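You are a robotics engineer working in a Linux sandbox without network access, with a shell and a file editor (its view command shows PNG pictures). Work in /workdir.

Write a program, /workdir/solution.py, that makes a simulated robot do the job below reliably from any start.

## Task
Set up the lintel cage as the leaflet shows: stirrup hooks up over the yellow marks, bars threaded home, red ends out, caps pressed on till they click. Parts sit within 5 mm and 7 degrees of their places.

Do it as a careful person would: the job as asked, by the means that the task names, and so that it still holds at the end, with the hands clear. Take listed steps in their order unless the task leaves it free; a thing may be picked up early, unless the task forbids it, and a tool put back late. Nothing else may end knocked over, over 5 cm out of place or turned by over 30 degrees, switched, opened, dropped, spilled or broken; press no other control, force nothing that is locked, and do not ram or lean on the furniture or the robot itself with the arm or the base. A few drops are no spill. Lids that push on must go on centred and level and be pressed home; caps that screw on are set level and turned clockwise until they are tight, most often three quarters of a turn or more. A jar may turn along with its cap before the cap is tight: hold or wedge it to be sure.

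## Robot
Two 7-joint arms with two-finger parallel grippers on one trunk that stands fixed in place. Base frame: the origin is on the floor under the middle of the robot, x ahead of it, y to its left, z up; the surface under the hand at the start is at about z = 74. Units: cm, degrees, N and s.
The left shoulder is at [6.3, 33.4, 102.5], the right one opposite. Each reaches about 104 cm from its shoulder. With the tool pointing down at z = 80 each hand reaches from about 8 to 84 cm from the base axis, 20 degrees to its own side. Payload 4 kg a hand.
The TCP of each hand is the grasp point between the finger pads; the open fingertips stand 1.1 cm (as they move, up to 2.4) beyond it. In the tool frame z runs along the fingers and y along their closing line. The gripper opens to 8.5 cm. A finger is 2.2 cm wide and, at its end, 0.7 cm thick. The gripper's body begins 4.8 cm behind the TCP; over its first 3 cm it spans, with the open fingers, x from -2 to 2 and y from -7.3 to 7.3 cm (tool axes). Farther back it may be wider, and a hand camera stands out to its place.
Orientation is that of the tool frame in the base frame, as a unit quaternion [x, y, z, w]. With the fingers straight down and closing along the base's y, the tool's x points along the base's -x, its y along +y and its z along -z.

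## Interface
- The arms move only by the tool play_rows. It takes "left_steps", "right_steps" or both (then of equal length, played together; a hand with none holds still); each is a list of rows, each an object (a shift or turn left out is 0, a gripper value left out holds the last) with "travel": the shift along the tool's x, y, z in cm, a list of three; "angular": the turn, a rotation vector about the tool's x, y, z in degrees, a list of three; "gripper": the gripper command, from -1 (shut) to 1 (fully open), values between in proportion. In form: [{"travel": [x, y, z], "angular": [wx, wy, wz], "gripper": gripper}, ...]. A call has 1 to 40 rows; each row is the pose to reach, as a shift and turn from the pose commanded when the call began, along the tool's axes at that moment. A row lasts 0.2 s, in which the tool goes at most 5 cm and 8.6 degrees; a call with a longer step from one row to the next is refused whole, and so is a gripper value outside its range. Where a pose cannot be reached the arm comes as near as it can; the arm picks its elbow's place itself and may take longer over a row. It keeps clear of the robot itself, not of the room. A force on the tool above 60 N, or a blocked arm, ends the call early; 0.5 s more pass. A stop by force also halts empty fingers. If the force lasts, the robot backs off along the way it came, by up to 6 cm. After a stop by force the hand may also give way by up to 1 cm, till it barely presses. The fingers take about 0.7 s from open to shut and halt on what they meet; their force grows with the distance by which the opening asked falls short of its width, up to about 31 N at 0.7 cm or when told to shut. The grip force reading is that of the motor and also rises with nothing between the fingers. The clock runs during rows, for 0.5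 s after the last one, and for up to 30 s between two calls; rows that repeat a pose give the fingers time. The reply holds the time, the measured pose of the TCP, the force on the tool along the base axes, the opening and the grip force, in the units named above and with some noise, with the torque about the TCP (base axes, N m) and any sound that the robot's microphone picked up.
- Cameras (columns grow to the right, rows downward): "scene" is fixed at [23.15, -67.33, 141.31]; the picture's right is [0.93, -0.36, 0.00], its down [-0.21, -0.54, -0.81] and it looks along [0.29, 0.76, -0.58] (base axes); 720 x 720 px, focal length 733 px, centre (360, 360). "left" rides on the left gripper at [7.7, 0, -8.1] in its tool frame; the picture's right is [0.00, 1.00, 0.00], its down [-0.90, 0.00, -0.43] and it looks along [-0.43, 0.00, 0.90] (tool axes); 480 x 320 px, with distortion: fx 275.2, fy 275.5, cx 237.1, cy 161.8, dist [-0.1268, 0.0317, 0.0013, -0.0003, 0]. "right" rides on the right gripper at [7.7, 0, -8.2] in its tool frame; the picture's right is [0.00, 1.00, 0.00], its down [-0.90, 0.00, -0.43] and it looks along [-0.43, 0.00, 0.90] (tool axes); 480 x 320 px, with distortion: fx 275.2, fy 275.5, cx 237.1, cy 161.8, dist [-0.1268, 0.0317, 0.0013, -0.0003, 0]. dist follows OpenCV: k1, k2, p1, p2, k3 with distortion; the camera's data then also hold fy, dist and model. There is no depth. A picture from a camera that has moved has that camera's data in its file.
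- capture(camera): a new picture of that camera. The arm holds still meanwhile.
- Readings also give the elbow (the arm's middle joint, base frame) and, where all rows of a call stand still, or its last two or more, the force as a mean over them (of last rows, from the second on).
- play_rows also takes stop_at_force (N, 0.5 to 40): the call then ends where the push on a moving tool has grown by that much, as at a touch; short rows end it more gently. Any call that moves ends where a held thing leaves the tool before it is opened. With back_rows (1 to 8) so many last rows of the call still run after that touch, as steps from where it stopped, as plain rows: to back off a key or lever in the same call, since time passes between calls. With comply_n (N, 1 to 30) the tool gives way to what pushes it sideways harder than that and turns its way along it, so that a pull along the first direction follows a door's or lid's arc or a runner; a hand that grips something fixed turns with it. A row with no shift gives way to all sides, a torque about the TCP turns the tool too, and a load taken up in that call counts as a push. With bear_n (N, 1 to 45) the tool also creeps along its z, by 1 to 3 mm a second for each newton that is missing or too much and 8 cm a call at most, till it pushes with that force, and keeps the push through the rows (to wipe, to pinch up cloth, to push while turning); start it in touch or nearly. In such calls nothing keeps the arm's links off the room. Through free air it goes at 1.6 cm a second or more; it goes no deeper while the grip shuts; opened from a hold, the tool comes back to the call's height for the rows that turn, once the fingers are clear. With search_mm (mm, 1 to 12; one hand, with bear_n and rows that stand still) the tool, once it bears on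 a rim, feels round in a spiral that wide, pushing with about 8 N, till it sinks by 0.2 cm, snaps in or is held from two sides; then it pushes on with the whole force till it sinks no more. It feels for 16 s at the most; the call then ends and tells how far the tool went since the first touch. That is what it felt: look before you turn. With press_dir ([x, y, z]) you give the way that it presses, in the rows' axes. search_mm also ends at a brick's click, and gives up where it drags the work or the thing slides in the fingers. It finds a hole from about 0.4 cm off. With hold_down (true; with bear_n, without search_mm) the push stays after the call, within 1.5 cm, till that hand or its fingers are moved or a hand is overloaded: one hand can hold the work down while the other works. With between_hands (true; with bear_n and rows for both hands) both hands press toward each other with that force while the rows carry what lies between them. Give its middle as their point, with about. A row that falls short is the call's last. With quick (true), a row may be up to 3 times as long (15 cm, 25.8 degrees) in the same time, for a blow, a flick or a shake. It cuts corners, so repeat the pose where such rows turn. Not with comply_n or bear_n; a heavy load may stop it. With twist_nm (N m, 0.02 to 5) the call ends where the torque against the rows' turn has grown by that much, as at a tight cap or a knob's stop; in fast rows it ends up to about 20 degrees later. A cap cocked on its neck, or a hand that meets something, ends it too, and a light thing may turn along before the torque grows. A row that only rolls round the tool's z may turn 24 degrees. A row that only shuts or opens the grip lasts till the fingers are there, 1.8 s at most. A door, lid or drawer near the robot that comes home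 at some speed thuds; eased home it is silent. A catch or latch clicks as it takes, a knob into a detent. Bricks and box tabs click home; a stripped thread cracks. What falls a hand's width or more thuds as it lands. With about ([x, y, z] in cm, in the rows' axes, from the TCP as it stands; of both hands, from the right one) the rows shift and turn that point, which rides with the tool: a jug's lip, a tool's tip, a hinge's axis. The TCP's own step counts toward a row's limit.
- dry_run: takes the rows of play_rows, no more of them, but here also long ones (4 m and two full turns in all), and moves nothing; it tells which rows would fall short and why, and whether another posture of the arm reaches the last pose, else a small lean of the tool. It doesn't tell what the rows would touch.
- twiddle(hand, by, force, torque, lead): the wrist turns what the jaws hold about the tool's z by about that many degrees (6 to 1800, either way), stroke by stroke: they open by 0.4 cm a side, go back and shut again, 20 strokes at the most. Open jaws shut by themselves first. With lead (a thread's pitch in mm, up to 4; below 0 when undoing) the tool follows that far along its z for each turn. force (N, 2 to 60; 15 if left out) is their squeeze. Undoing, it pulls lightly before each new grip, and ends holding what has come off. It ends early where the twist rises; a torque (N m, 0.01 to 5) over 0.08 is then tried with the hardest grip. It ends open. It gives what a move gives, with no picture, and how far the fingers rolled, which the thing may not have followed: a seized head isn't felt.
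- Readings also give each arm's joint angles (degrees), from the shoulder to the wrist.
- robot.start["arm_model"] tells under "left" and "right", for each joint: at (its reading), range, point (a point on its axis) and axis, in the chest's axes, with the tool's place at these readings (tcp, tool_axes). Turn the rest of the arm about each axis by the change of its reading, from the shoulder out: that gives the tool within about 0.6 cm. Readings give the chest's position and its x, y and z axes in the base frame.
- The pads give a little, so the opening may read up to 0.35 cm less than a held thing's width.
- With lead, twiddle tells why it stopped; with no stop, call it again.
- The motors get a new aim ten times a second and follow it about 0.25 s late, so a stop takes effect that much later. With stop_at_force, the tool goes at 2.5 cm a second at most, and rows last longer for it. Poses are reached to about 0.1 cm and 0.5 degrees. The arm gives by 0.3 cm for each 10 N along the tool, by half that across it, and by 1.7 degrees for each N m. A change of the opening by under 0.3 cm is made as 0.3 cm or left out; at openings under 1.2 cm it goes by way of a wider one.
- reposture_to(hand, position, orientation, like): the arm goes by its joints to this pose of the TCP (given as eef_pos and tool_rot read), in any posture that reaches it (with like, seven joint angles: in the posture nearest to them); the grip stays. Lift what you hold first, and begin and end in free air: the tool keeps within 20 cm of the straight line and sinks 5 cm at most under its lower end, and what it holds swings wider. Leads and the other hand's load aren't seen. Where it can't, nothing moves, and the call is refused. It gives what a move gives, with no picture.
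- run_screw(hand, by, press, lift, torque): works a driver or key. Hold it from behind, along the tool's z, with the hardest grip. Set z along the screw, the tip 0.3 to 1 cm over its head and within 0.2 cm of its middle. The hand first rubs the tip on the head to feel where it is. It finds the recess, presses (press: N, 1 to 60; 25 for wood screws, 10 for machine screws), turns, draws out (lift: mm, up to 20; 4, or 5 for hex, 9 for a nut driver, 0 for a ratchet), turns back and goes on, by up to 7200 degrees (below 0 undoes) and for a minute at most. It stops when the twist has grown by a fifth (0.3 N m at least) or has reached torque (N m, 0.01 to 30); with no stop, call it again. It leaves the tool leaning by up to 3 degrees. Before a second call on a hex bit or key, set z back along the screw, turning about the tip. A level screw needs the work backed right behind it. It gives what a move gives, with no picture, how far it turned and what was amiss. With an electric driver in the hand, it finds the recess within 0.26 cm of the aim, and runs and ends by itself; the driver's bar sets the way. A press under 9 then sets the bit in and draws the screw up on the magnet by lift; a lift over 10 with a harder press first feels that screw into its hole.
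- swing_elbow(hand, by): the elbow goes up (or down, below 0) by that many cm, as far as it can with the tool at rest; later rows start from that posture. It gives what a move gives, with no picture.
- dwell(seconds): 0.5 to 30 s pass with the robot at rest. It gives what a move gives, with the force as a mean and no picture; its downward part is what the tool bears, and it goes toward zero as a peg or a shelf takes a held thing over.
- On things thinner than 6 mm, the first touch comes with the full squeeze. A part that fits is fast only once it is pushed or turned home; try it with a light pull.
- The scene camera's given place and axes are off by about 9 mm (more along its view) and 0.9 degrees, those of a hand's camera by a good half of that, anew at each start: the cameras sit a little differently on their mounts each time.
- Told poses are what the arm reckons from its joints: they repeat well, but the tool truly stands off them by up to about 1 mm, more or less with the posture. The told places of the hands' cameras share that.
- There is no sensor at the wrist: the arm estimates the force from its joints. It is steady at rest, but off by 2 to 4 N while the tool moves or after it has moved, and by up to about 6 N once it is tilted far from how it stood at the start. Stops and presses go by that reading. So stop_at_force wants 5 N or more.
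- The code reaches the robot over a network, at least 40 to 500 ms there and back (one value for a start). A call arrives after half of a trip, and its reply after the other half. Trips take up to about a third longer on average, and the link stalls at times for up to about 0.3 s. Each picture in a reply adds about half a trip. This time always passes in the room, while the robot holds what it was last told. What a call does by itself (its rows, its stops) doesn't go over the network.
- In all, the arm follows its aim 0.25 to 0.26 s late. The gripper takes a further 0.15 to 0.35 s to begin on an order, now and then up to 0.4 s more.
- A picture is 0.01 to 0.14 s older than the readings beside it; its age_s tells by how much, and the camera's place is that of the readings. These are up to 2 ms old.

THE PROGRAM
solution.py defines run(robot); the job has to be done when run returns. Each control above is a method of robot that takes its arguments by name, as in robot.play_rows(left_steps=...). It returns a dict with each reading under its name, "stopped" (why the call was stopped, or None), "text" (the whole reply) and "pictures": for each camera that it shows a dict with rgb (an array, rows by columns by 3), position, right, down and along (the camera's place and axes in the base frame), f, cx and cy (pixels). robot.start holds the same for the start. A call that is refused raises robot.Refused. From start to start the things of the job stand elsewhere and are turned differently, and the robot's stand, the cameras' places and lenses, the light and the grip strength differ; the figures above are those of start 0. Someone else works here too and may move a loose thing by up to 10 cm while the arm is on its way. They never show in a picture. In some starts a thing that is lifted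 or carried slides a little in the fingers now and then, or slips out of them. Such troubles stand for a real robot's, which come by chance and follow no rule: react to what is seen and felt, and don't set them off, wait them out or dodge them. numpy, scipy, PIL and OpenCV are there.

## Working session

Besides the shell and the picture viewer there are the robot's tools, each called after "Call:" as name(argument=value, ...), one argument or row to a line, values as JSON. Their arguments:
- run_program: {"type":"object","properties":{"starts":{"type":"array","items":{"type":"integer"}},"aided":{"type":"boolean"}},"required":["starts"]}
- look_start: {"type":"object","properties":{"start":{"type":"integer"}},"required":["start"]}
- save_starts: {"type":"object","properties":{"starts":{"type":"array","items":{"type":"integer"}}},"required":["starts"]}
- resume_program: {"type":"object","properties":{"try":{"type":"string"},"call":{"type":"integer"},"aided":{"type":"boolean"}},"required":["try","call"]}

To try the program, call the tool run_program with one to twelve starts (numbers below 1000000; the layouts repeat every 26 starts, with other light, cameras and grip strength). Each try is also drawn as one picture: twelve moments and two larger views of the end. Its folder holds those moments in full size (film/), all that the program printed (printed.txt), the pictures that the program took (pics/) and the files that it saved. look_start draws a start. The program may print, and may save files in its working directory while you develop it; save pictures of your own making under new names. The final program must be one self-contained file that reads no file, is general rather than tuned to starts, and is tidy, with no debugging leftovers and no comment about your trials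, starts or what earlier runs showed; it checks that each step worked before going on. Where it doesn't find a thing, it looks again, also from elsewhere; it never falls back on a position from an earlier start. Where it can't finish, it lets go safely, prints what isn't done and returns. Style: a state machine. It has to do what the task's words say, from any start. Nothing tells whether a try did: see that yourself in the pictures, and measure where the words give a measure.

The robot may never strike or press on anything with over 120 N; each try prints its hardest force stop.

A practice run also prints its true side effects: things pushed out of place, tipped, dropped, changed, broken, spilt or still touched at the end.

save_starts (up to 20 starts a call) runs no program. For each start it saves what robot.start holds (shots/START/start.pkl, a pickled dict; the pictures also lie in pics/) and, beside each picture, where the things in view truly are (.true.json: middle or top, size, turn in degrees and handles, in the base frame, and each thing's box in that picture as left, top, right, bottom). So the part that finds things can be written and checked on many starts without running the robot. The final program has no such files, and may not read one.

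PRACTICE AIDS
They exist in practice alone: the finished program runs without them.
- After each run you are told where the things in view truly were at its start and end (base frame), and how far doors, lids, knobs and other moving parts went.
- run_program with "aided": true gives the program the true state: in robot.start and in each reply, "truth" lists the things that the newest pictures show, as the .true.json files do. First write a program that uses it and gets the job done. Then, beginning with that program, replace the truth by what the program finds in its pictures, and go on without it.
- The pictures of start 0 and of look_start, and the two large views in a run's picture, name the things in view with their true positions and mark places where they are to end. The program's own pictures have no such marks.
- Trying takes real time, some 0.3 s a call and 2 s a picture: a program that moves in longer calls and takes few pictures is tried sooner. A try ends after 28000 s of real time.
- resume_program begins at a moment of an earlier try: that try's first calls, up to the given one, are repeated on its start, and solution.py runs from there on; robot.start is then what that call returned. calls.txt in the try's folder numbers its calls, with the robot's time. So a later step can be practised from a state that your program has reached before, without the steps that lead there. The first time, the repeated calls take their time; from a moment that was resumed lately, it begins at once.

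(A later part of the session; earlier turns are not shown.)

```bash
cd /workdir && cat src/60_job.py
```

```text
# ------------------------------------------------------------------------------ the job

class Seat:
    """Where one part belongs, and the part that sits there once the step is done."""

    def __init__(self, name, kind, pose):
        self.name, self.kind, self.pose = name, kind, pose
        self.part = None
        self.tries = 0

    def along(self, distance):
        return shifted(self.pose, distance * self.pose[:3, 1])

    def offset(self, pose):
        return transform(inverse(self.pose), place(pose))

    def holds(self, pose):
        distance, angle = gap(self.pose, self.kind.plain(pose))
        return distance < 0.5 and angle < 7

    def entered_by(self, pose):
        """Whether a bar at a pose has its tip in this seat's hole, or a cap is on its bar."""
        if self.kind is Bar:
            hole = transform(inverse(pose), place(self.along(Bar.HALF + ENTRY_Y + 1.5 - HOME_Y)))
            return np.hypot(hole[0], hole[2]) < 1 and hole[1] < Bar.HALF
        return self.kind is Cap and np.linalg.norm(self.offset(pose)) < 1.5


class Job:
    """The state machine. Each state is a method that returns the next one."""

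    PATIENCE = 30
    TRIES_PER_SEAT = 10
    # In the jig's frame: where a camera goes relative to what it looks at, and where idle hands wait.
    ALL_ROUND = [(-14, -18, 26), (10, -17, 27), (0, 0, 33), (10, 17, 27), (-14, 18, 26), (-21, 2, 25)]
    WATCH_FROM = {Stirrup: [(-14, -28, 17), (-22, -24, 22), (-4, -32, 24), (-30, -14, 26)],
                  Bar: [(-26, 6, 19), (-20, 20, 24), (-10, 30, 28), (-28, 0, 28)],
                  Cap: [(-22, 6, 11), (-26, 6, 19), (-20, 20, 24), (-10, 30, 28), (-28, 0, 28)]}
    PARKING = {"left": (-16, 32, 32), "right": (-16, -50, 32)}
    # How near to the entry plate the TCP may come, as y in the jig's frame.
    PUSH_LIMIT = -20.7

    def __init__(self, robot):
        self.link = Link(robot)
        self.left, self.right = Arm(self.link, "left"), Arm(self.link, "right")
        self.left.other, self.right.other = self.right, self.left
        self.bench = Bench()
        self.jig = None
        self.seats = []
        self.holders = {Stirrup: [], Bar: [], Cap: []}
        self.arm = self.left
        self.seat = self.part = self.transfer = self.trouble_spot = None

    def run(self):
        state, setbacks = self.find_jig, 0
        while state and setbacks < self.PATIENCE:
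            try:
                state = state()
            except Setback as setback:
                print(f"{state.__name__}: {setback}")
                state, setbacks = self.recover, setbacks + 1
        self.finish()

    # Helpers

    def arm_for(self, kind):
        return self.left if kind is Stirrup else self.right

    def set_jig(self, jig):
        """Starts the bench anew, with the jig and the leaflet's stand behind it."""
        self.jig, self.bench = jig, Bench()
        self.bench.add_fixture(boxes_at(jig, JIG_BOXES))
        stand = nudged(jig, (13, 0, -BED_HEIGHT, 0, 35, 0))
        self.bench.add_fixture(boxes_at(stand, [((0, -46, 0), (0.5, 18, 33))]), 1.5)

    def look(self, arm, target, offsets, most=None):
        return self.bench.look(arm, target, rotate(self.jig, offsets), most)

    def look_with_both(self, target):
        """A picture from the working hand, where it is, and one from the other hand."""
        return self.look(self.arm.other, target, self.WATCH_FROM[self.seat.kind], 1) + [self.arm.look()]

    def park(self, arm):
        position = transform(self.jig, self.PARKING[arm.side])
        self.bench.travel(arm, make_pose(position, tool_axes(180 if arm is self.left else 90)))

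    def loose_parts(self, kind):
        seated = [seat.part for seat in self.seats]
        return [part for part in self.bench.parts if type(part) is kind and part not in seated]

    def resting_places(self, part):
        """Where a part can be laid down: the vacant holders, and clear spots on the bench."""
        others = np.concatenate([surface(solid) for solid in self.bench.part_solids(part)])
        turns = [make_pose(rotation=turn(yaw * Z)) for yaw in range(0, 360, 45)]
        holders = [holder @ yaw for holder in self.holders[type(part)]
                   for yaw in (turns[::4] if type(part) is Stirrup else turns[:1])
                   if clearance([boxes_at(holder, part.BOXES)], others) > 0.4]
        obstacles = np.r_[others, self.bench.fixture_points]
        spots = [nudged(self.jig, (x, y, -BED_HEIGHT, 0, 0, 0)) for x, y in ((-8, 29), (0, -32), (0, -44))]
        spots = [spot for spot in spots
                 if np.linalg.norm(obstacles - place(spot), axis=1).min() > max(part.EXTENT) + 1]
        return holders, [spot @ yaw @ lying for spot, yaw, lying in itertools.product(spots, turns, part.LYING)]

    def check_grip(self):
        if not self.arm.holding:
            raise Setback(f"the {self.part.NAME} is not in the fingers")

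    def measure_load(self, target):
        """Finds out how the part sits in the fingers, in which it may have slid."""
        arm = self.arm
        views = self.look_with_both(target)
        self.check_grip()
        pads = nudged(arm.pose, (0, 0, 1.3, 0, 0, 0))
        best = (None, 0.0)
        for angle in (0, -3, 3, -7, 7, -12, 12, -20, 20):
            guess = nudged(pads, (0, 0, 0, 0, angle, 0)) @ inverse(pads) @ arm.load_pose
            result = fit(type(self.part), guess, views, self.bench.solids(), (1, 0.1, 1, 2, 15, 2), pivot=pads)
            best = max(best, result, key=lambda result: result[1])
            if best[1] > 0.7:
                break
        if best[1] < 0.4:
            raise Setback(f"the {self.part.NAME} does not show where the fingers should hold it")
        arm.load_in_tool = inverse(arm.pose) @ best[0]

    def bring_to(self, pose, target):
        """Carries the part to a pose, and corrects for the way it then sits in the fingers."""
        self.bench.travel(self.arm, self.arm.tool_for(pose))
        for _ in range(3):
            self.measure_load(target)
            distance, angle = gap(self.arm.load_pose, pose)
            self.bench.travel(self.arm, self.arm.tool_for(pose))
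            if distance < 0.6 and angle < 3:
                break

    def lower_to(self, pose, height):
        """Lowers the part from a height above a pose till it rests. False if it stops short."""
        arm, above = self.arm, shifted(pose, height * Z)
        self.bring_to(above, place(above) - 2 * Z)
        arm.follow([arm.tool_for(pose)], 0.5, guard=10)
        self.check_grip()
        if gap(arm.load_pose, pose)[0] < 0.5:
            return True
        arm.move([arm.tool_for(above)], 1.5)
        return False

    def let_go(self):
        arm = self.arm
        self.part.pose, arm.load = self.part.plain(arm.load_pose), None
        arm.open_to(self.transfer.put.opening)
        arm.move([drawn_back(arm.aim)], 2.0)

    def locate(self, part, views, spread=(1, 1, 1, 20, 20, 20)):
        """Updates the pose of a part that should be about where it was. False if it does not show."""
        pose, share = fit(type(part), part.pose, views, self.bench.solids(part), spread)
        if share > 0.45:
            part.pose = pose
        return share > 0.45

    # States

    def find_jig(self):
        """Looks for the jig, first from where the hands are and then from elsewhere."""
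        def overviews():
            yield self.left.look()
            yield self.right.look()
            for arm, y in ((self.left, 25), (self.left, 50), (self.right, -10), (self.right, -35)):
                yield from self.bench.look(arm, np.array([62, y, BENCH_Z]), [(-20, 0, 46)])

        for view in overviews():
            clearness, jig = spot_jig(view)
            if clearness > 0.3:
                self.set_jig(calibrate(jig, [view])[0])
                return self.measure_jig
        raise Setback("the jig does not show")

    def measure_jig(self):
        """Calibrates both cameras on the jig, reads its marks and lays out the steps of the job."""
        views = []
        for arm, sights in ((self.left, ((-9, (-22, -6, 19)), (-9, (6, 14, 24)), (0, (-14, 18, 24)),
                                         (9, (-22, 0, 16)), (9, (-6, -18, 19)), (9, (8, -12, 22)))),
                            (self.right, ((8, (-14, -22, 22)), (6, (0, -26, 24)), (-6, (-24, -4, 19)),
                                          (-8, (0, -10, 24)), (-16, (-14, -20, 18)), (-16, (2, -22, 17))))):
            self.park(arm.other)
            for y, offset in sights:
                views += self.look(arm, transform(self.jig, (0, y, 4)), [offset])
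        jig, shares = calibrate(self.jig, views)
        for arm in (self.left, self.right):
            if sum(share > 0.6 for view, share in zip(views, shares) if view.arm is arm) < 3:
                raise Setback(f"the jig does not match the {arm.side} hand's pictures")
        sides = marked_sides(jig, views)
        self.set_jig(jig)
        for slot in reversed(range(len(SLOT_Y))):
            pose = make_pose((0, SLOT_Y[slot], 5.5), turn(90 * (1 + sides[slot]) * Z))
            self.seats.append(Seat(f"stirrup {slot + 1}", Stirrup, jig @ pose))
        for row, z in zip(("lower", "upper"), HOLE_Z):
            for kind, y in ((Bar, HOME_Y - Bar.HALF), (Cap, HOME_Y - 2 * Bar.HALF + 0.5)):
                self.seats += [Seat(f"{row} {side} {kind.NAME}", kind, jig @ make_pose((x, y, z)))
                               for side, x in zip(("far", "near"), HOLE_X)]
        self.bench.parts = [seat.kind() for seat in self.seats]
        return self.survey

    def survey(self):
        """Looks all round for the parts whose place is not known, and checks the others in view."""
        for arm, kinds, spots in ((self.right, (Bar, Cap), [(-6, -38), (2, -24), (2, -54), (-16, -18), (6, -4)]),
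                                  (self.left, (Stirrup,), [(-16, 3), (-2, 0), (-12, -14), (-12, 20), (6, 12)])):
            centres = [transform(self.jig, (x, y, 0)) for x, y in spots]
            if arm is self.arm and self.trouble_spot is not None:
                centres.insert(0, np.r_[(centres[0] + 2 * self.trouble_spot)[:2] / 3, self.jig[2, 3]])
            for centre in centres:
                if all(part.pose is not None for kind in kinds for part in self.loose_parts(kind)):
                    break
                self.park(arm.other)
                views = self.look(arm, centre, np.multiply(self.ALL_ROUND, 1.2 if Bar in kinds else 1.0))
                for kind in kinds:
                    self.take_stock(kind, views, centre)
        self.trouble_spot = None
        return self.choose

    def take_stock(self, kind, views, centre):
        loose = self.loose_parts(kind)
        for part in loose:
            if (part.pose is not None and sum(view.project(place(part.pose))[1] for view in views) >= 3
                    and not self.locate(part, views)):
                part.pose = None
        lost = [part for part in loose if part.pose is None]
        known = [part.pose for part in self.bench.parts if type(part) is kind and part.pose is not None]
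        found = search(kind, len(lost), views, centre, self.bench.solids(), known)
        for part, pose in zip(lost, found):
            part.pose = pose
        for part in lost[:len(found)]:
            self.locate(part, views)
            if self.seat is None and kind.stored(part.pose):
                self.holders[kind].append(kind.on_holder(part.pose))
                self.bench.add_fixture(boxes_at(self.holders[kind][-1], kind.HOLDER))

    def choose(self):
        """Takes the next step of the leaflet, a part for it, and a way to handle that part."""
        self.seat = seat = next((seat for seat in self.seats if seat.part is None), None)
        if seat is None or seat.tries >= self.TRIES_PER_SEAT:
            return None
        seat.tries += 1
        self.arm = self.arm_for(seat.kind)
        parts = [part for part in self.loose_parts(seat.kind) if part.pose is not None]
        if not parts:
            raise Setback(f"no {seat.kind.NAME} shows")
        parts.sort(key=lambda part: (not seat.entered_by(part.pose), part.stored(part.pose),
                                     -place(part.pose) @ rotate(self.jig, part.TAKEN_FROM)))
        for any_part, self.part in itertools.product((False, True), parts):
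            if seat.holds(self.part.pose) and seat.kind is not Cap:
                seat.part = self.part
                return self.choose
            grasps, goal = [grasp for grasp in seat.kind.grasps() if grasp.firm], seat.pose
            if seat.kind is Bar:
                grasps, goal = (Bar.END_GRASPS, goal) if seat.entered_by(self.part.pose) else (grasps, seat.along(-14))
            self.transfer = self.bench.transfer(self.arm, self.part, grasps, [goal])
            self.direct = self.transfer is not None
            if any_part or not self.part.stored(self.part.pose):
                for goals in self.resting_places(self.part):
                    self.transfer = self.transfer or self.bench.transfer(self.arm, self.part, seat.kind.grasps(), goals)
            if self.transfer:
                return self.pick
        raise Setback(f"there is no way to take hold of a {seat.kind.NAME}")

    def pick(self):
        """Goes to the part, makes sure that it is still there, and takes hold of it."""
        arm, part, (_, grasp, access, _, _) = self.arm, self.part, self.transfer
        tool_in_part = inverse(part.pose) @ access.tool
        self.bench.travel(arm, drawn_back(access.tool))
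        if not self.locate(part, [arm.look()], (0.4, 0.4, 0.2, 2, 2, 2)):
            raise Setback(f"the {part.NAME} is no longer where it was")
        tool = part.pose @ tool_in_part
        arm.open_to(access.opening)
        arm.follow([drawn_back(tool, 4.0), tool], 0.5, guard=10)
        if gap(arm.pose, tool)[0] > 0.5:
            raise Setback(f"something is in the way of the {part.NAME}")
        arm.open_to(0.0)
        if abs(arm.opening - grasp.width) > 0.3:
            raise Setback(f"the fingers did not close on the {part.NAME} as they should")
        arm.load, arm.load_in_tool, arm.load_width, part.pose = part, inverse(grasp.tool), grasp.width, None
        return self.deliver

    def deliver(self):
        if not self.direct:
            return self.lay_down
        return {Stirrup: self.seat_stirrup, Bar: self.thread_bar, Cap: self.press_cap}[self.seat.kind]

    def lay_down(self):
        """Puts the part where it can be taken with a better grip."""
        if not self.lower_to(self.transfer.goal, 4.5):
            raise Setback(f"the {self.part.NAME} does not come to rest")
        self.let_go()
        self.trouble_spot, self.part.pose = place(self.part.pose), None
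        return self.survey

    def seat_stirrup(self):
        if not self.lower_to(self.seat.pose, POST_HEIGHT + 1.5):
            raise Setback("the stirrup does not go down between its posts")
        self.let_go()
        return self.verify

    def thread_bar(self):
        """Pushes the bar in as far as this grip allows."""
        arm, seat = self.arm, self.seat
        if seat.entered_by(arm.load_pose):
            self.measure_load(transform(arm.load_pose, (Bar.HALF - 6) * Y))
            arm.follow([arm.tool_for(seat.along(seat.offset(arm.load_pose)[1]))], 0.5)
        else:
            ready = seat.along(ENTRY_Y - 1.8 - HOME_Y)
            self.bring_to(ready, transform(ready, (Bar.HALF - 2) * Y))
        overshoot = transform(inverse(self.jig), place(arm.tool_for(seat.pose)))[1] - self.PUSH_LIMIT
        depth = -overshoot if overshoot > 1 else 0.0
        arm.follow([arm.tool_for(seat.along(depth - 1.5))], 0.5, guard=12) and arm.follow(
            [arm.tool_for(seat.along(depth or 0.7))], 0.3, guard=12)
        self.check_grip()
        reached = seat.offset(arm.load_pose)[1]
        if reached < depth - 0.6:
            arm.follow([arm.tool_for(seat.along(reached - 1.5))], 0.5)
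            raise Setback("the bar has run against something")
        self.let_go()
        return self.choose if depth else self.verify

    def press_cap(self):
        """Slides the cap onto the bar's end and presses harder and harder till it clicks."""
        arm, seat, clicks = self.arm, self.seat, self.link.clicks
        if not seat.entered_by(arm.load_pose):
            distance = min(4.0, gap(arm.load_pose, seat.pose)[0])
            self.bring_to(seat.along(-distance), place(seat.along(-2.0)))
        arm.follow([arm.tool_for(seat.pose)], 0.3, guard=10)
        self.check_grip()
        if not seat.entered_by(arm.load_pose):
            arm.feel_for_hole(seat.pose[:3, 1])
        if not seat.entered_by(arm.load_pose):
            arm.follow([arm.tool_for(seat.along(-3.2))], 1.0)
            raise Setback("the cap does not slide onto the bar")
        for depth in np.arange(0.5, 3.9, 0.55):
            if self.link.clicks == clicks:
                arm.follow([arm.tool_for(seat.along(depth))], 0.3)
        arm.follow([arm.tool_for(seat.along(seat.offset(arm.load_pose)[1] + 0.1))], 0.5)
        self.let_go()
        if self.link.clicks == clicks:
            raise Setback("the cap has not clicked")
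        return self.verify

    def verify(self):
        """Looks whether the part sits in its place now that the hand is off it."""
        views = [self.arm.look(), self.arm.other.look()]
        if not (self.locate(self.part, views, (0.4, 0.4, 0.4, 5, 5, 5)) and self.seat.holds(self.part.pose)):
            raise Setback(f"the {self.seat.name} does not sit in its place")
        self.seat.part = self.part
        return self.choose

    def recover(self):
        """Goes on with what is still in the hand; else backs off and takes stock."""
        arm = self.arm
        if not self.seats:
            return self.find_jig
        if arm.holding:
            self.seat.tries += 1
            return self.deliver if self.seat.tries < self.TRIES_PER_SEAT else None
        if self.part is not None and self.part is not self.seat.part:
            pose = arm.load_pose if arm.load else self.part.pose
            self.trouble_spot = self.trouble_spot if pose is None else place(pose)
            if arm.opening < self.transfer.pick.opening - 0.3:
                arm.open_to(self.transfer.pick.opening)
            arm.load = self.part.pose = None
            arm.follow([drawn_back(arm.aim)], 2.0)
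        return self.survey

    def finish(self):
        """Sets down what is still held, takes the hands away and tells what is not done."""
        arm = self.arm
        if arm.load:
            with suppress(Setback):
                if not self.seat.entered_by(arm.load_pose):
                    arm.follow([shifted(arm.aim, (BENCH_Z - arm.aim[2, 3]) * Z)], 0.5, guard=8)
            with suppress(Setback):
                self.let_go()
        for arm in (arm, arm.other):
            with suppress(Setback):
                self.park(arm) if self.jig is not None else None
        undone = [seat.name for seat in self.seats if seat.part is None] if self.seats else ["the whole cage"]
        print("Not done: " + ", ".join(undone) if undone else "The cage is set up.")


def run(robot):
    Job(robot).run()
```

```bash
cd /workdir && cat src/15_wire.py src/20_view.py src/30_jig.py
```

```text
# ----------------------------------------------------------------------------- pictures

# A small network that tells rusty wire from wood, shadows and paint by the colours across a line.
# Each row is one hidden unit: fifteen input weights, its bias and its output weight.
WIRE_UNITS = np.float32([
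    [-167, -351, 189, 120, 609, -292, -169, -563, 180, 10, -80, -119, -10, 8, 52, 1, 10],
    [6, 19, -3, -8, -273, 207, -202, 184, -330, 66, -69, 274, -4, 2, 3, 1, 10],
    [3, -7, 10, -3, -37, 20, 9, 177, -121, -2, -67, -15, 7, -65, -131, -3, -10],
    [-2, 98, -6, -29, 56, 42, -110, -298, 94, 9, -9, 67, -9, 34, 49, 4, -10],
    [13, -12, 28, -2, 0, 25, 3, 201, -134, -18, -36, 76, 17, 71, -46, 12, -10],
    [6, -64, 22, -3, -47, -56, -14, -255, 50, 18, 102, -41, 5, -415, -48, -3, -10],
    [21, 105, 150, -61, 81, -324, 31, -52, -124, -1, 139, 98, -1, 8, -16, 13, -10],
    [3, -22, -48, -22, -155, 168, -43, -11, -27, 10, 40, 65, -34, 105, 57, -12, -10],
    [-8, -176, -105, -28, 293, 247, 29, -84, -142, -43, 217, 97, 24, 20, -127, -18, -10],
    [-2, -15, -60, -128, -350, 117, 36, 78, -417, -67, -108, 196, 0, -70, -22, 15, -10],
    [-55, -179, -16, 93, 118, 66, -23, -41, -27, 17, 33, 14, 14, -257, -96, 29, -10],
    [-17, -79, -23, 14, 581, 244, 13, -132, -107, 4, -36, -19, 9, 415, 416, -27, -10]]) / 10
WIRE_BIAS = 8.7

# The layers of a picture: in each of them one material is brighter than the wood around it.
YELLOW, DARK, RED, STEEL = range(4)
COMPASS = np.array([(np.cos(angle), np.sin(angle)) for angle in np.arange(8) * np.pi / 8], np.float32)


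class View:
    """A picture from a hand's camera, with the hand's state at that moment."""

    def __init__(self, picture, arm):
        self.arm = arm
        self.rgb = np.asarray(picture["rgb"], np.float32)
        self.size = np.array(self.rgb.shape[1::-1])
        self.smooth = cv2.GaussianBlur(self.rgb, (0, 0), 0.7)
        red, green, blue = np.log(np.array(cv2.split(self.smooth)) + 12)
        self.tones = np.dstack([green, red - green, blue - green])
        self.tint = np.median(self.tones[::3, ::3], axis=(0, 1))
        told = np.array([picture["right"], picture["down"], picture["along"]], float).T
        self.told = make_pose(picture["position"], Rotation.from_matrix(told).as_matrix())
        self.focal = np.array([picture["f"], picture.get("fy", picture["f"])], float)
        self.centre = np.array([picture["cx"], picture["cy"]], float)
        self.distortion = np.array(picture.get("dist", np.zeros(5)), float)
        self.hands = [boxes_at(arm.pose, finger_boxes(arm.opening)),
                      boxes_at(arm.other.pose, hand_boxes(arm.other.opening))]

    @property
    def pose(self):
        """Where the camera is, going by the calibration of its mount."""
        return nudged(self.told, self.arm.mount)

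    @cached_property
    def balanced(self):
        """The tones relative to the picture's brightness and to the camera's colour cast."""
        return self.tones - np.float32([self.tint[0], *self.arm.tint[1:]])

    @cached_property
    def layers(self):
        bright, reddish, bluish = cv2.split(100 * self.balanced)
        return [-reddish - bluish, -2 * np.exp((bright + reddish) / 100 + 4), reddish + bluish, bluish - reddish]

    @cached_property
    def streaks(self):
        """The tones smeared at right angles to each compass direction, one below the other."""
        return np.vstack([np.mean([sample(self.balanced, self.pixel_grid() + step * normal[::-1] * (1, -1))
                                   for step in range(-5, 6, 2)], axis=0) for normal in COMPASS])

    @cached_property
    def wire_maps(self):
        """For each compass direction, the percent chance that a pixel is the middle of a distant wire."""
        odds = np.array([self.wire_odds(self.pixel_grid(), normal, 2.7) for normal in COMPASS])
        return np.uint8(50 + 50 * np.tanh(odds / 2 + 0.6))

    def pixel_grid(self):
        return np.float32(np.dstack(np.meshgrid(*map(np.arange, self.size))))

    def wire_odds(self, pixels, normals, radius):
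        """The log odds that a wire of a radius (in pixels) runs through each pixel, across its normal."""
        band = np.float32(compass_index(normals)[..., None] * (0, self.size[1]))
        first, second, middle, third, fourth = (
            sample(self.streaks, np.clip(pixels + offset * normals, 0, np.float32(self.size - 1)) + band)
            for offset in (-radius - 2, -radius / 2, 0, radius / 2, radius + 2))
        sides, odds = [tap - middle for tap in (first, second, third, fourth)], WIRE_BIAS
        for taps in (sides, sides[::-1]):
            inputs = np.concatenate(taps + [middle], axis=-1)
            odds += np.maximum(inputs @ WIRE_UNITS[:, :15].T + WIRE_UNITS[:, 15], 0) @ WIRE_UNITS[:, 16]
        return odds

    def project(self, points, pose=None):
        """The pixels of points, and which of them lie in the picture."""
        pose = self.pose if pose is None else pose
        local = (points - place(pose)) @ axes(pose)
        depth = np.maximum(local[..., 2], 0.5)
        x, y = local[..., 0] / depth, local[..., 1] / depth
        k1, k2, p1, p2, k3 = self.distortion
        r2 = np.minimum(x * x + y * y, 2.5)
        gain = 1 + r2 * (k1 + r2 * (k2 + r2 * k3)) + 2 * p1 * y + 2 * p2 * x
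        u = self.focal[0] * (x * gain + p2 * r2) + self.centre[0]
        v = self.focal[1] * (y * gain + p1 * r2) + self.centre[1]
        inside = ((depth > 2) & (r2 < 2.5) & (u > 3) & (v > 3)
                  & (u < self.size[0] - 4) & (v < self.size[1] - 4))
        return np.stack([u, v], axis=-1), inside

    def rays(self, pixels):
        matrix = np.array([[self.focal[0], 0, self.centre[0]], [0, self.focal[1], self.centre[1]], Z])
        flat = cv2.undistortPoints(np.array(pixels, float).reshape(-1, 1, 2), matrix, self.distortion)
        return unit(rotate(self.pose, np.c_[flat[:, 0], np.ones(len(flat))]))

    def hidden(self, points, solids=(), slack=0.25):
        """Which points lie behind a hand or one of the solids."""
        result = np.zeros(len(points), bool)
        eye = place(self.pose)
        distance = np.linalg.norm(points - eye, axis=1)
        for frame, lows, highs in (*self.hands, *solids):
            start = (eye - place(frame)) @ axes(frame)
            sight = np.float32(((points - eye) @ axes(frame)).T[:, None] + 1e-6)
            first = np.float32(lows - 0.05 - start).T[..., None] / sight
            second = np.float32(highs + 0.05 - start).T[..., None] / sight
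            enter, leave = np.minimum(first, second).max(axis=0), np.maximum(first, second).min(axis=0)
            result |= ((enter < leave) & (enter > 0) & (enter < 1 - slack / distance)).any(axis=0)
        return result

    def sees(self, points, solids=()):
        return self.project(points)[1] & ~self.hidden(points, solids)

    def normals(self, outline):
        """The pixels of an outline and its outward normals in the picture."""
        pixels = self.project(outline.points)[0]
        along = unit(self.project(outline.points + 0.02 * outline.tangents)[0] - pixels)
        outward = self.project(outline.points + 0.02 * outline.outward)[0] - pixels
        normals = along[..., ::-1] * (1, -1)
        return pixels, normals * np.sign((normals * outward).sum(axis=-1, keepdims=True))

    def contrast(self, pixels, normals, layers):
        """How much brighter the inside of each edge is than its outside; pixels is (edges, ..., 2)."""
        result = np.zeros(pixels.shape[:-1], np.float32)
        for layer in np.unique(layers):
            mine = layers == layer
            result[mine] = (sample(self.layers[layer], pixels[mine] - 1.2 * normals[mine])
                            - sample(self.layers[layer], pixels[mine] + 1.2 * normals[mine]))
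        return result

    def sharpness(self, pixels, normals):
        """How much the colour changes across each edge, in whatever way."""
        return np.linalg.norm(sample(self.smooth, pixels - normals) - sample(self.smooth, pixels + normals), axis=-1)


def compass_index(normals):
    return np.rint(np.arctan2(normals[..., 1], normals[..., 0]) * 8 / np.pi).astype(int) % 8


def sample(image, pixels):
    """An image's values at pixels of any shape (..., 2)."""
    flat = np.asarray(pixels, np.float32).reshape(-1, 2)
    padded = np.zeros((len(flat) // 1024 + 1, 1024, 2), np.float32)
    padded.reshape(-1, 2)[:len(flat)] = flat
    values = cv2.remap(image, padded, None, cv2.INTER_LINEAR, borderMode=cv2.BORDER_REPLICATE)
    return values.reshape(-1, *image.shape[2:])[:len(flat)].reshape(np.shape(pixels)[:-1] + image.shape[2:])


def nearest_peaks(measure, pixels, normals, reach):
    """For each pixel, where a measure peaks within reach along its normal, and how high."""
    reach = np.reshape(reach, (-1, 1))
    widest = np.ceil(reach.max(initial=1)) + 1
    offsets = np.arange(-widest, widest + 0.1, 0.5)
    profile = measure(pixels[:, None] + offsets[:, None] * normals[:, None], normals[:, None])
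    before, middle, after = profile[:, :-2], profile[:, 1:-1], profile[:, 2:]
    peaks = middle * ((middle >= before) & (middle >= after) & (np.abs(offsets[1:-1]) <= reach))
    best = (peaks * np.exp(-0.5 * (offsets[1:-1] / reach) ** 2)).argmax(axis=1)
    rows = np.arange(len(best))
    before, middle, after = before[rows, best], peaks[rows, best], after[rows, best]
    fraction = 0.25 * (after - before) / np.maximum(2 * middle - before - after, 1e-3)
    offset = offsets[best + 1] + np.clip(fraction, -0.25, 0.25)
    return pixels + offset[:, None] * normals, middle


class Outline:
    """Points on the edges of a thing, with the layer in which each edge shows."""

    def __init__(self, points, tangents, outward, layers):
        self.points, self.tangents, self.outward, self.layers = points, tangents, outward, layers

    def at(self, pose):
        return Outline(transform(pose, self.points), rotate(pose, self.tangents),
                       rotate(pose, self.outward), self.layers)

    def only(self, chosen):
        return Outline(self.points[chosen], self.tangents[chosen], self.outward[chosen],
                       self.layers[chosen])


def adjust(misfit, values, spread, tolerance):
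    """A few robust Gauss-Newton steps on a misfit in pixels; the values are drawn to zero by spread."""
    prior = np.diag((0.5 / np.asarray(spread, float)) ** 2)
    errors = misfit(values)
    jacobian = np.array([(misfit(values + 1e-3 * e) - errors) / 1e-3 for e in np.eye(len(values))]).T
    step = np.zeros(len(values))
    for _ in range(4):
        weighted = jacobian.T / (1 + ((errors + jacobian @ step) / tolerance) ** 2)
        step = -np.linalg.solve(weighted @ jacobian + prior, weighted @ errors + prior @ values)
    return values + step


# ------------------------------------------------------------------------------ the jig

def mark_patches(side, y):
    """A slot's yellow marks on one side, on the bed and on the post: (middle, half, half, normal)."""
    return [(np.array([6.21 * side, y, 0.0]), 0.69 * X, 1.38 * Y, Z),
            (np.array([5.26 * side, y, 2.61]), 1.37 * Z, 0.9 * Y, side * X)]


def jig_outline():
    """The rims of the holes and of every place for a mark, with their faces' normals and middles."""
    rows = []
    for side, y in itertools.product((-1, 1), SLOT_Y):
        for middle, first, second, face in mark_patches(side, y):
            for out, along in ((first, second), (-first, second), (second, first), (-second, first)):
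                rows += [(middle + out + share * along, unit(along), unit(out), YELLOW, face, middle)
                         for share in (-0.6, -0.2, 0.2, 0.6)]
    for y, radius, face in ((PLATE_Y, 1.18, -Y), (-PLATE_Y, 0.57, Y), (ENTRY_Y, 1.08, -Y)):
        for x, z, angle in itertools.product(HOLE_X, HOLE_Z, np.arange(0, 360, 22.5)):
            out, middle = turn(angle * Y) @ X, np.array([x, y, z])
            rows.append((middle + radius * out, np.cross(out, Y), out, DARK, face, middle))
    *outline, faces, middles = (np.array(column) for column in zip(*rows))
    return Outline(*outline), faces, middles


def spot_jig(view):
    """The jig's rough pose from its two rows of blue posts, and how clearly they show (0 to 1)."""
    cell = 0.4
    xs, ys = np.arange(25, 100, cell), np.arange(-60, 85, cell)
    level = BENCH_Z + BED_HEIGHT
    grid = np.stack(np.broadcast_arrays(xs[:, None], ys, level + POST_HEIGHT - 0.6), axis=-1)
    logs = np.log(cv2.GaussianBlur(view.rgb, (0, 0), 1.5) + 10)
    seen = view.sees(grid.reshape(-1, 3)).reshape(grid.shape[:2])
    blue = np.where(seen, sample(logs[..., 2] - logs[..., 0], view.project(grid)[0]), np.nan)

    def at(image, offset):
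        return np.roll(image, tuple(-np.round(offset[:2] / cell).astype(int)), axis=(0, 1))

    best = (0.0, None)
    for yaw in np.arange(-40, 41, 2.0):
        rotation = turn(yaw * Z)
        beside = np.maximum(at(blue, 2.75 * rotation[:, 1]), at(blue, -2.75 * rotation[:, 1]))
        post = np.nan_to_num(np.clip((blue - beside - 0.15) / 0.6, 0, 1))
        post = cv2.GaussianBlur(cv2.dilate(post, np.ones((3, 3))), (0, 0), 1.0)
        score = np.mean([at(post, rotation @ (x, y, 0)) for x in (-4.45, 4.45) for y in SLOT_Y], axis=0)
        row, column = np.unravel_index(score.argmax(), score.shape)
        if score[row, column] > best[0]:
            best = (score[row, column], make_pose((xs[row], ys[column], level), rotation))
    return best


def calibrate(jig, views):
    """Fits the jig's pose and the cameras' mounts to the views. Gives the pose and each view's match."""
    outline, faces, middles = jig_outline()
    arms = list(dict.fromkeys(view.arm for view in views))
    spread = np.r_[3, 3, 0.03, 0.02, 0.02, 10, np.tile([0.5] * 3 + [0.6] * 3, len(arms))]
    values = np.concatenate([np.zeros(6)] + [arm.mount for arm in arms])
    shifts = np.mgrid[-21:22:1.5, -21:22:1.5].reshape(2, -1).T

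    def match(view, pose, reach, slide):
        edges = outline.at(pose)
        facing = (unit(place(view.pose) - edges.points) * rotate(pose, faces)).sum(axis=1) > 0.3
        index = np.flatnonzero(facing & view.sees(edges.points, [boxes_at(pose, JIG_BOXES)]))
        pixels, normals = view.normals(edges.only(index))
        layers, shift = edges.layers[index], np.zeros(2)
        if slide:
            contrast = view.contrast(pixels[:, None] + shifts, 2 * normals[:, None], layers)
            shift = shifts[np.clip(contrast, -20, 60).sum(axis=0).argmax()]
        inner = view.project(transform(pose, (outline.points[index] + middles[index]) / 2))[0]
        there = (layers == DARK) | (sample(view.layers[YELLOW], inner + shift) > 30)
        found, contrast = nearest_peaks(partial(view.contrast, layers=layers), pixels + shift, normals, reach)
        good = there & (contrast > 12)
        close = good & (np.linalg.norm(found - pixels, axis=1) < 1.2)
        return view, index[good], found[good], normals[good], close.sum() / max(there.sum(), 20)

    def misfit(values):
        points, errors = transform(nudged(jig, values[:6]), outline.points), []
        for view, index, found, normals, _ in matches:
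            camera = nudged(view.told, values[6:].reshape(-1, 6)[arms.index(view.arm)])
            errors.append(((view.project(points[index], camera)[0] - found) * normals).sum(axis=1))
        return np.concatenate(errors)

    for arm in arms:
        arm.tint = np.median([view.tint for view in views if view.arm is arm], axis=0)
    for stage, reach in enumerate((6, 5, 5, 3, 2, 2, 1.5)):
        matches = [match(view, nudged(jig, values[:6]), reach, stage < 2) for view in views]
        values = adjust(misfit, values, spread, max(0.4, reach / 3))
        for arm, mount in zip(arms, values[6:].reshape(-1, 6)):
            arm.mount = mount
    return nudged(jig, values[:6]), [share for *_, share in matches]


def marked_sides(jig, views):
    """For each slot the side of the jig (-1 or 1 along its x) that bears the yellow mark."""
    solids, sides = [boxes_at(jig, JIG_BOXES)], []
    for y in SLOT_Y:
        yellowness = []
        for side in (-1, 1):
            points = transform(jig, [middle + 0.1 * face + share * along for share in (-0.6, 0, 0.6)
                                     for middle, _, along, face in mark_patches(side, y)])
            values = [sample(view.layers[YELLOW], view.project(points)[0])[view.sees(points, solids)]
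                      for view in views]
            yellowness.append(np.median(np.concatenate(values + [[0.0]])))
        if abs(yellowness[1] - yellowness[0]) < 15:
            raise Setback("a yellow mark does not show")
        sides.append(1 if yellowness[1] > yellowness[0] else -1)
    return sides
```

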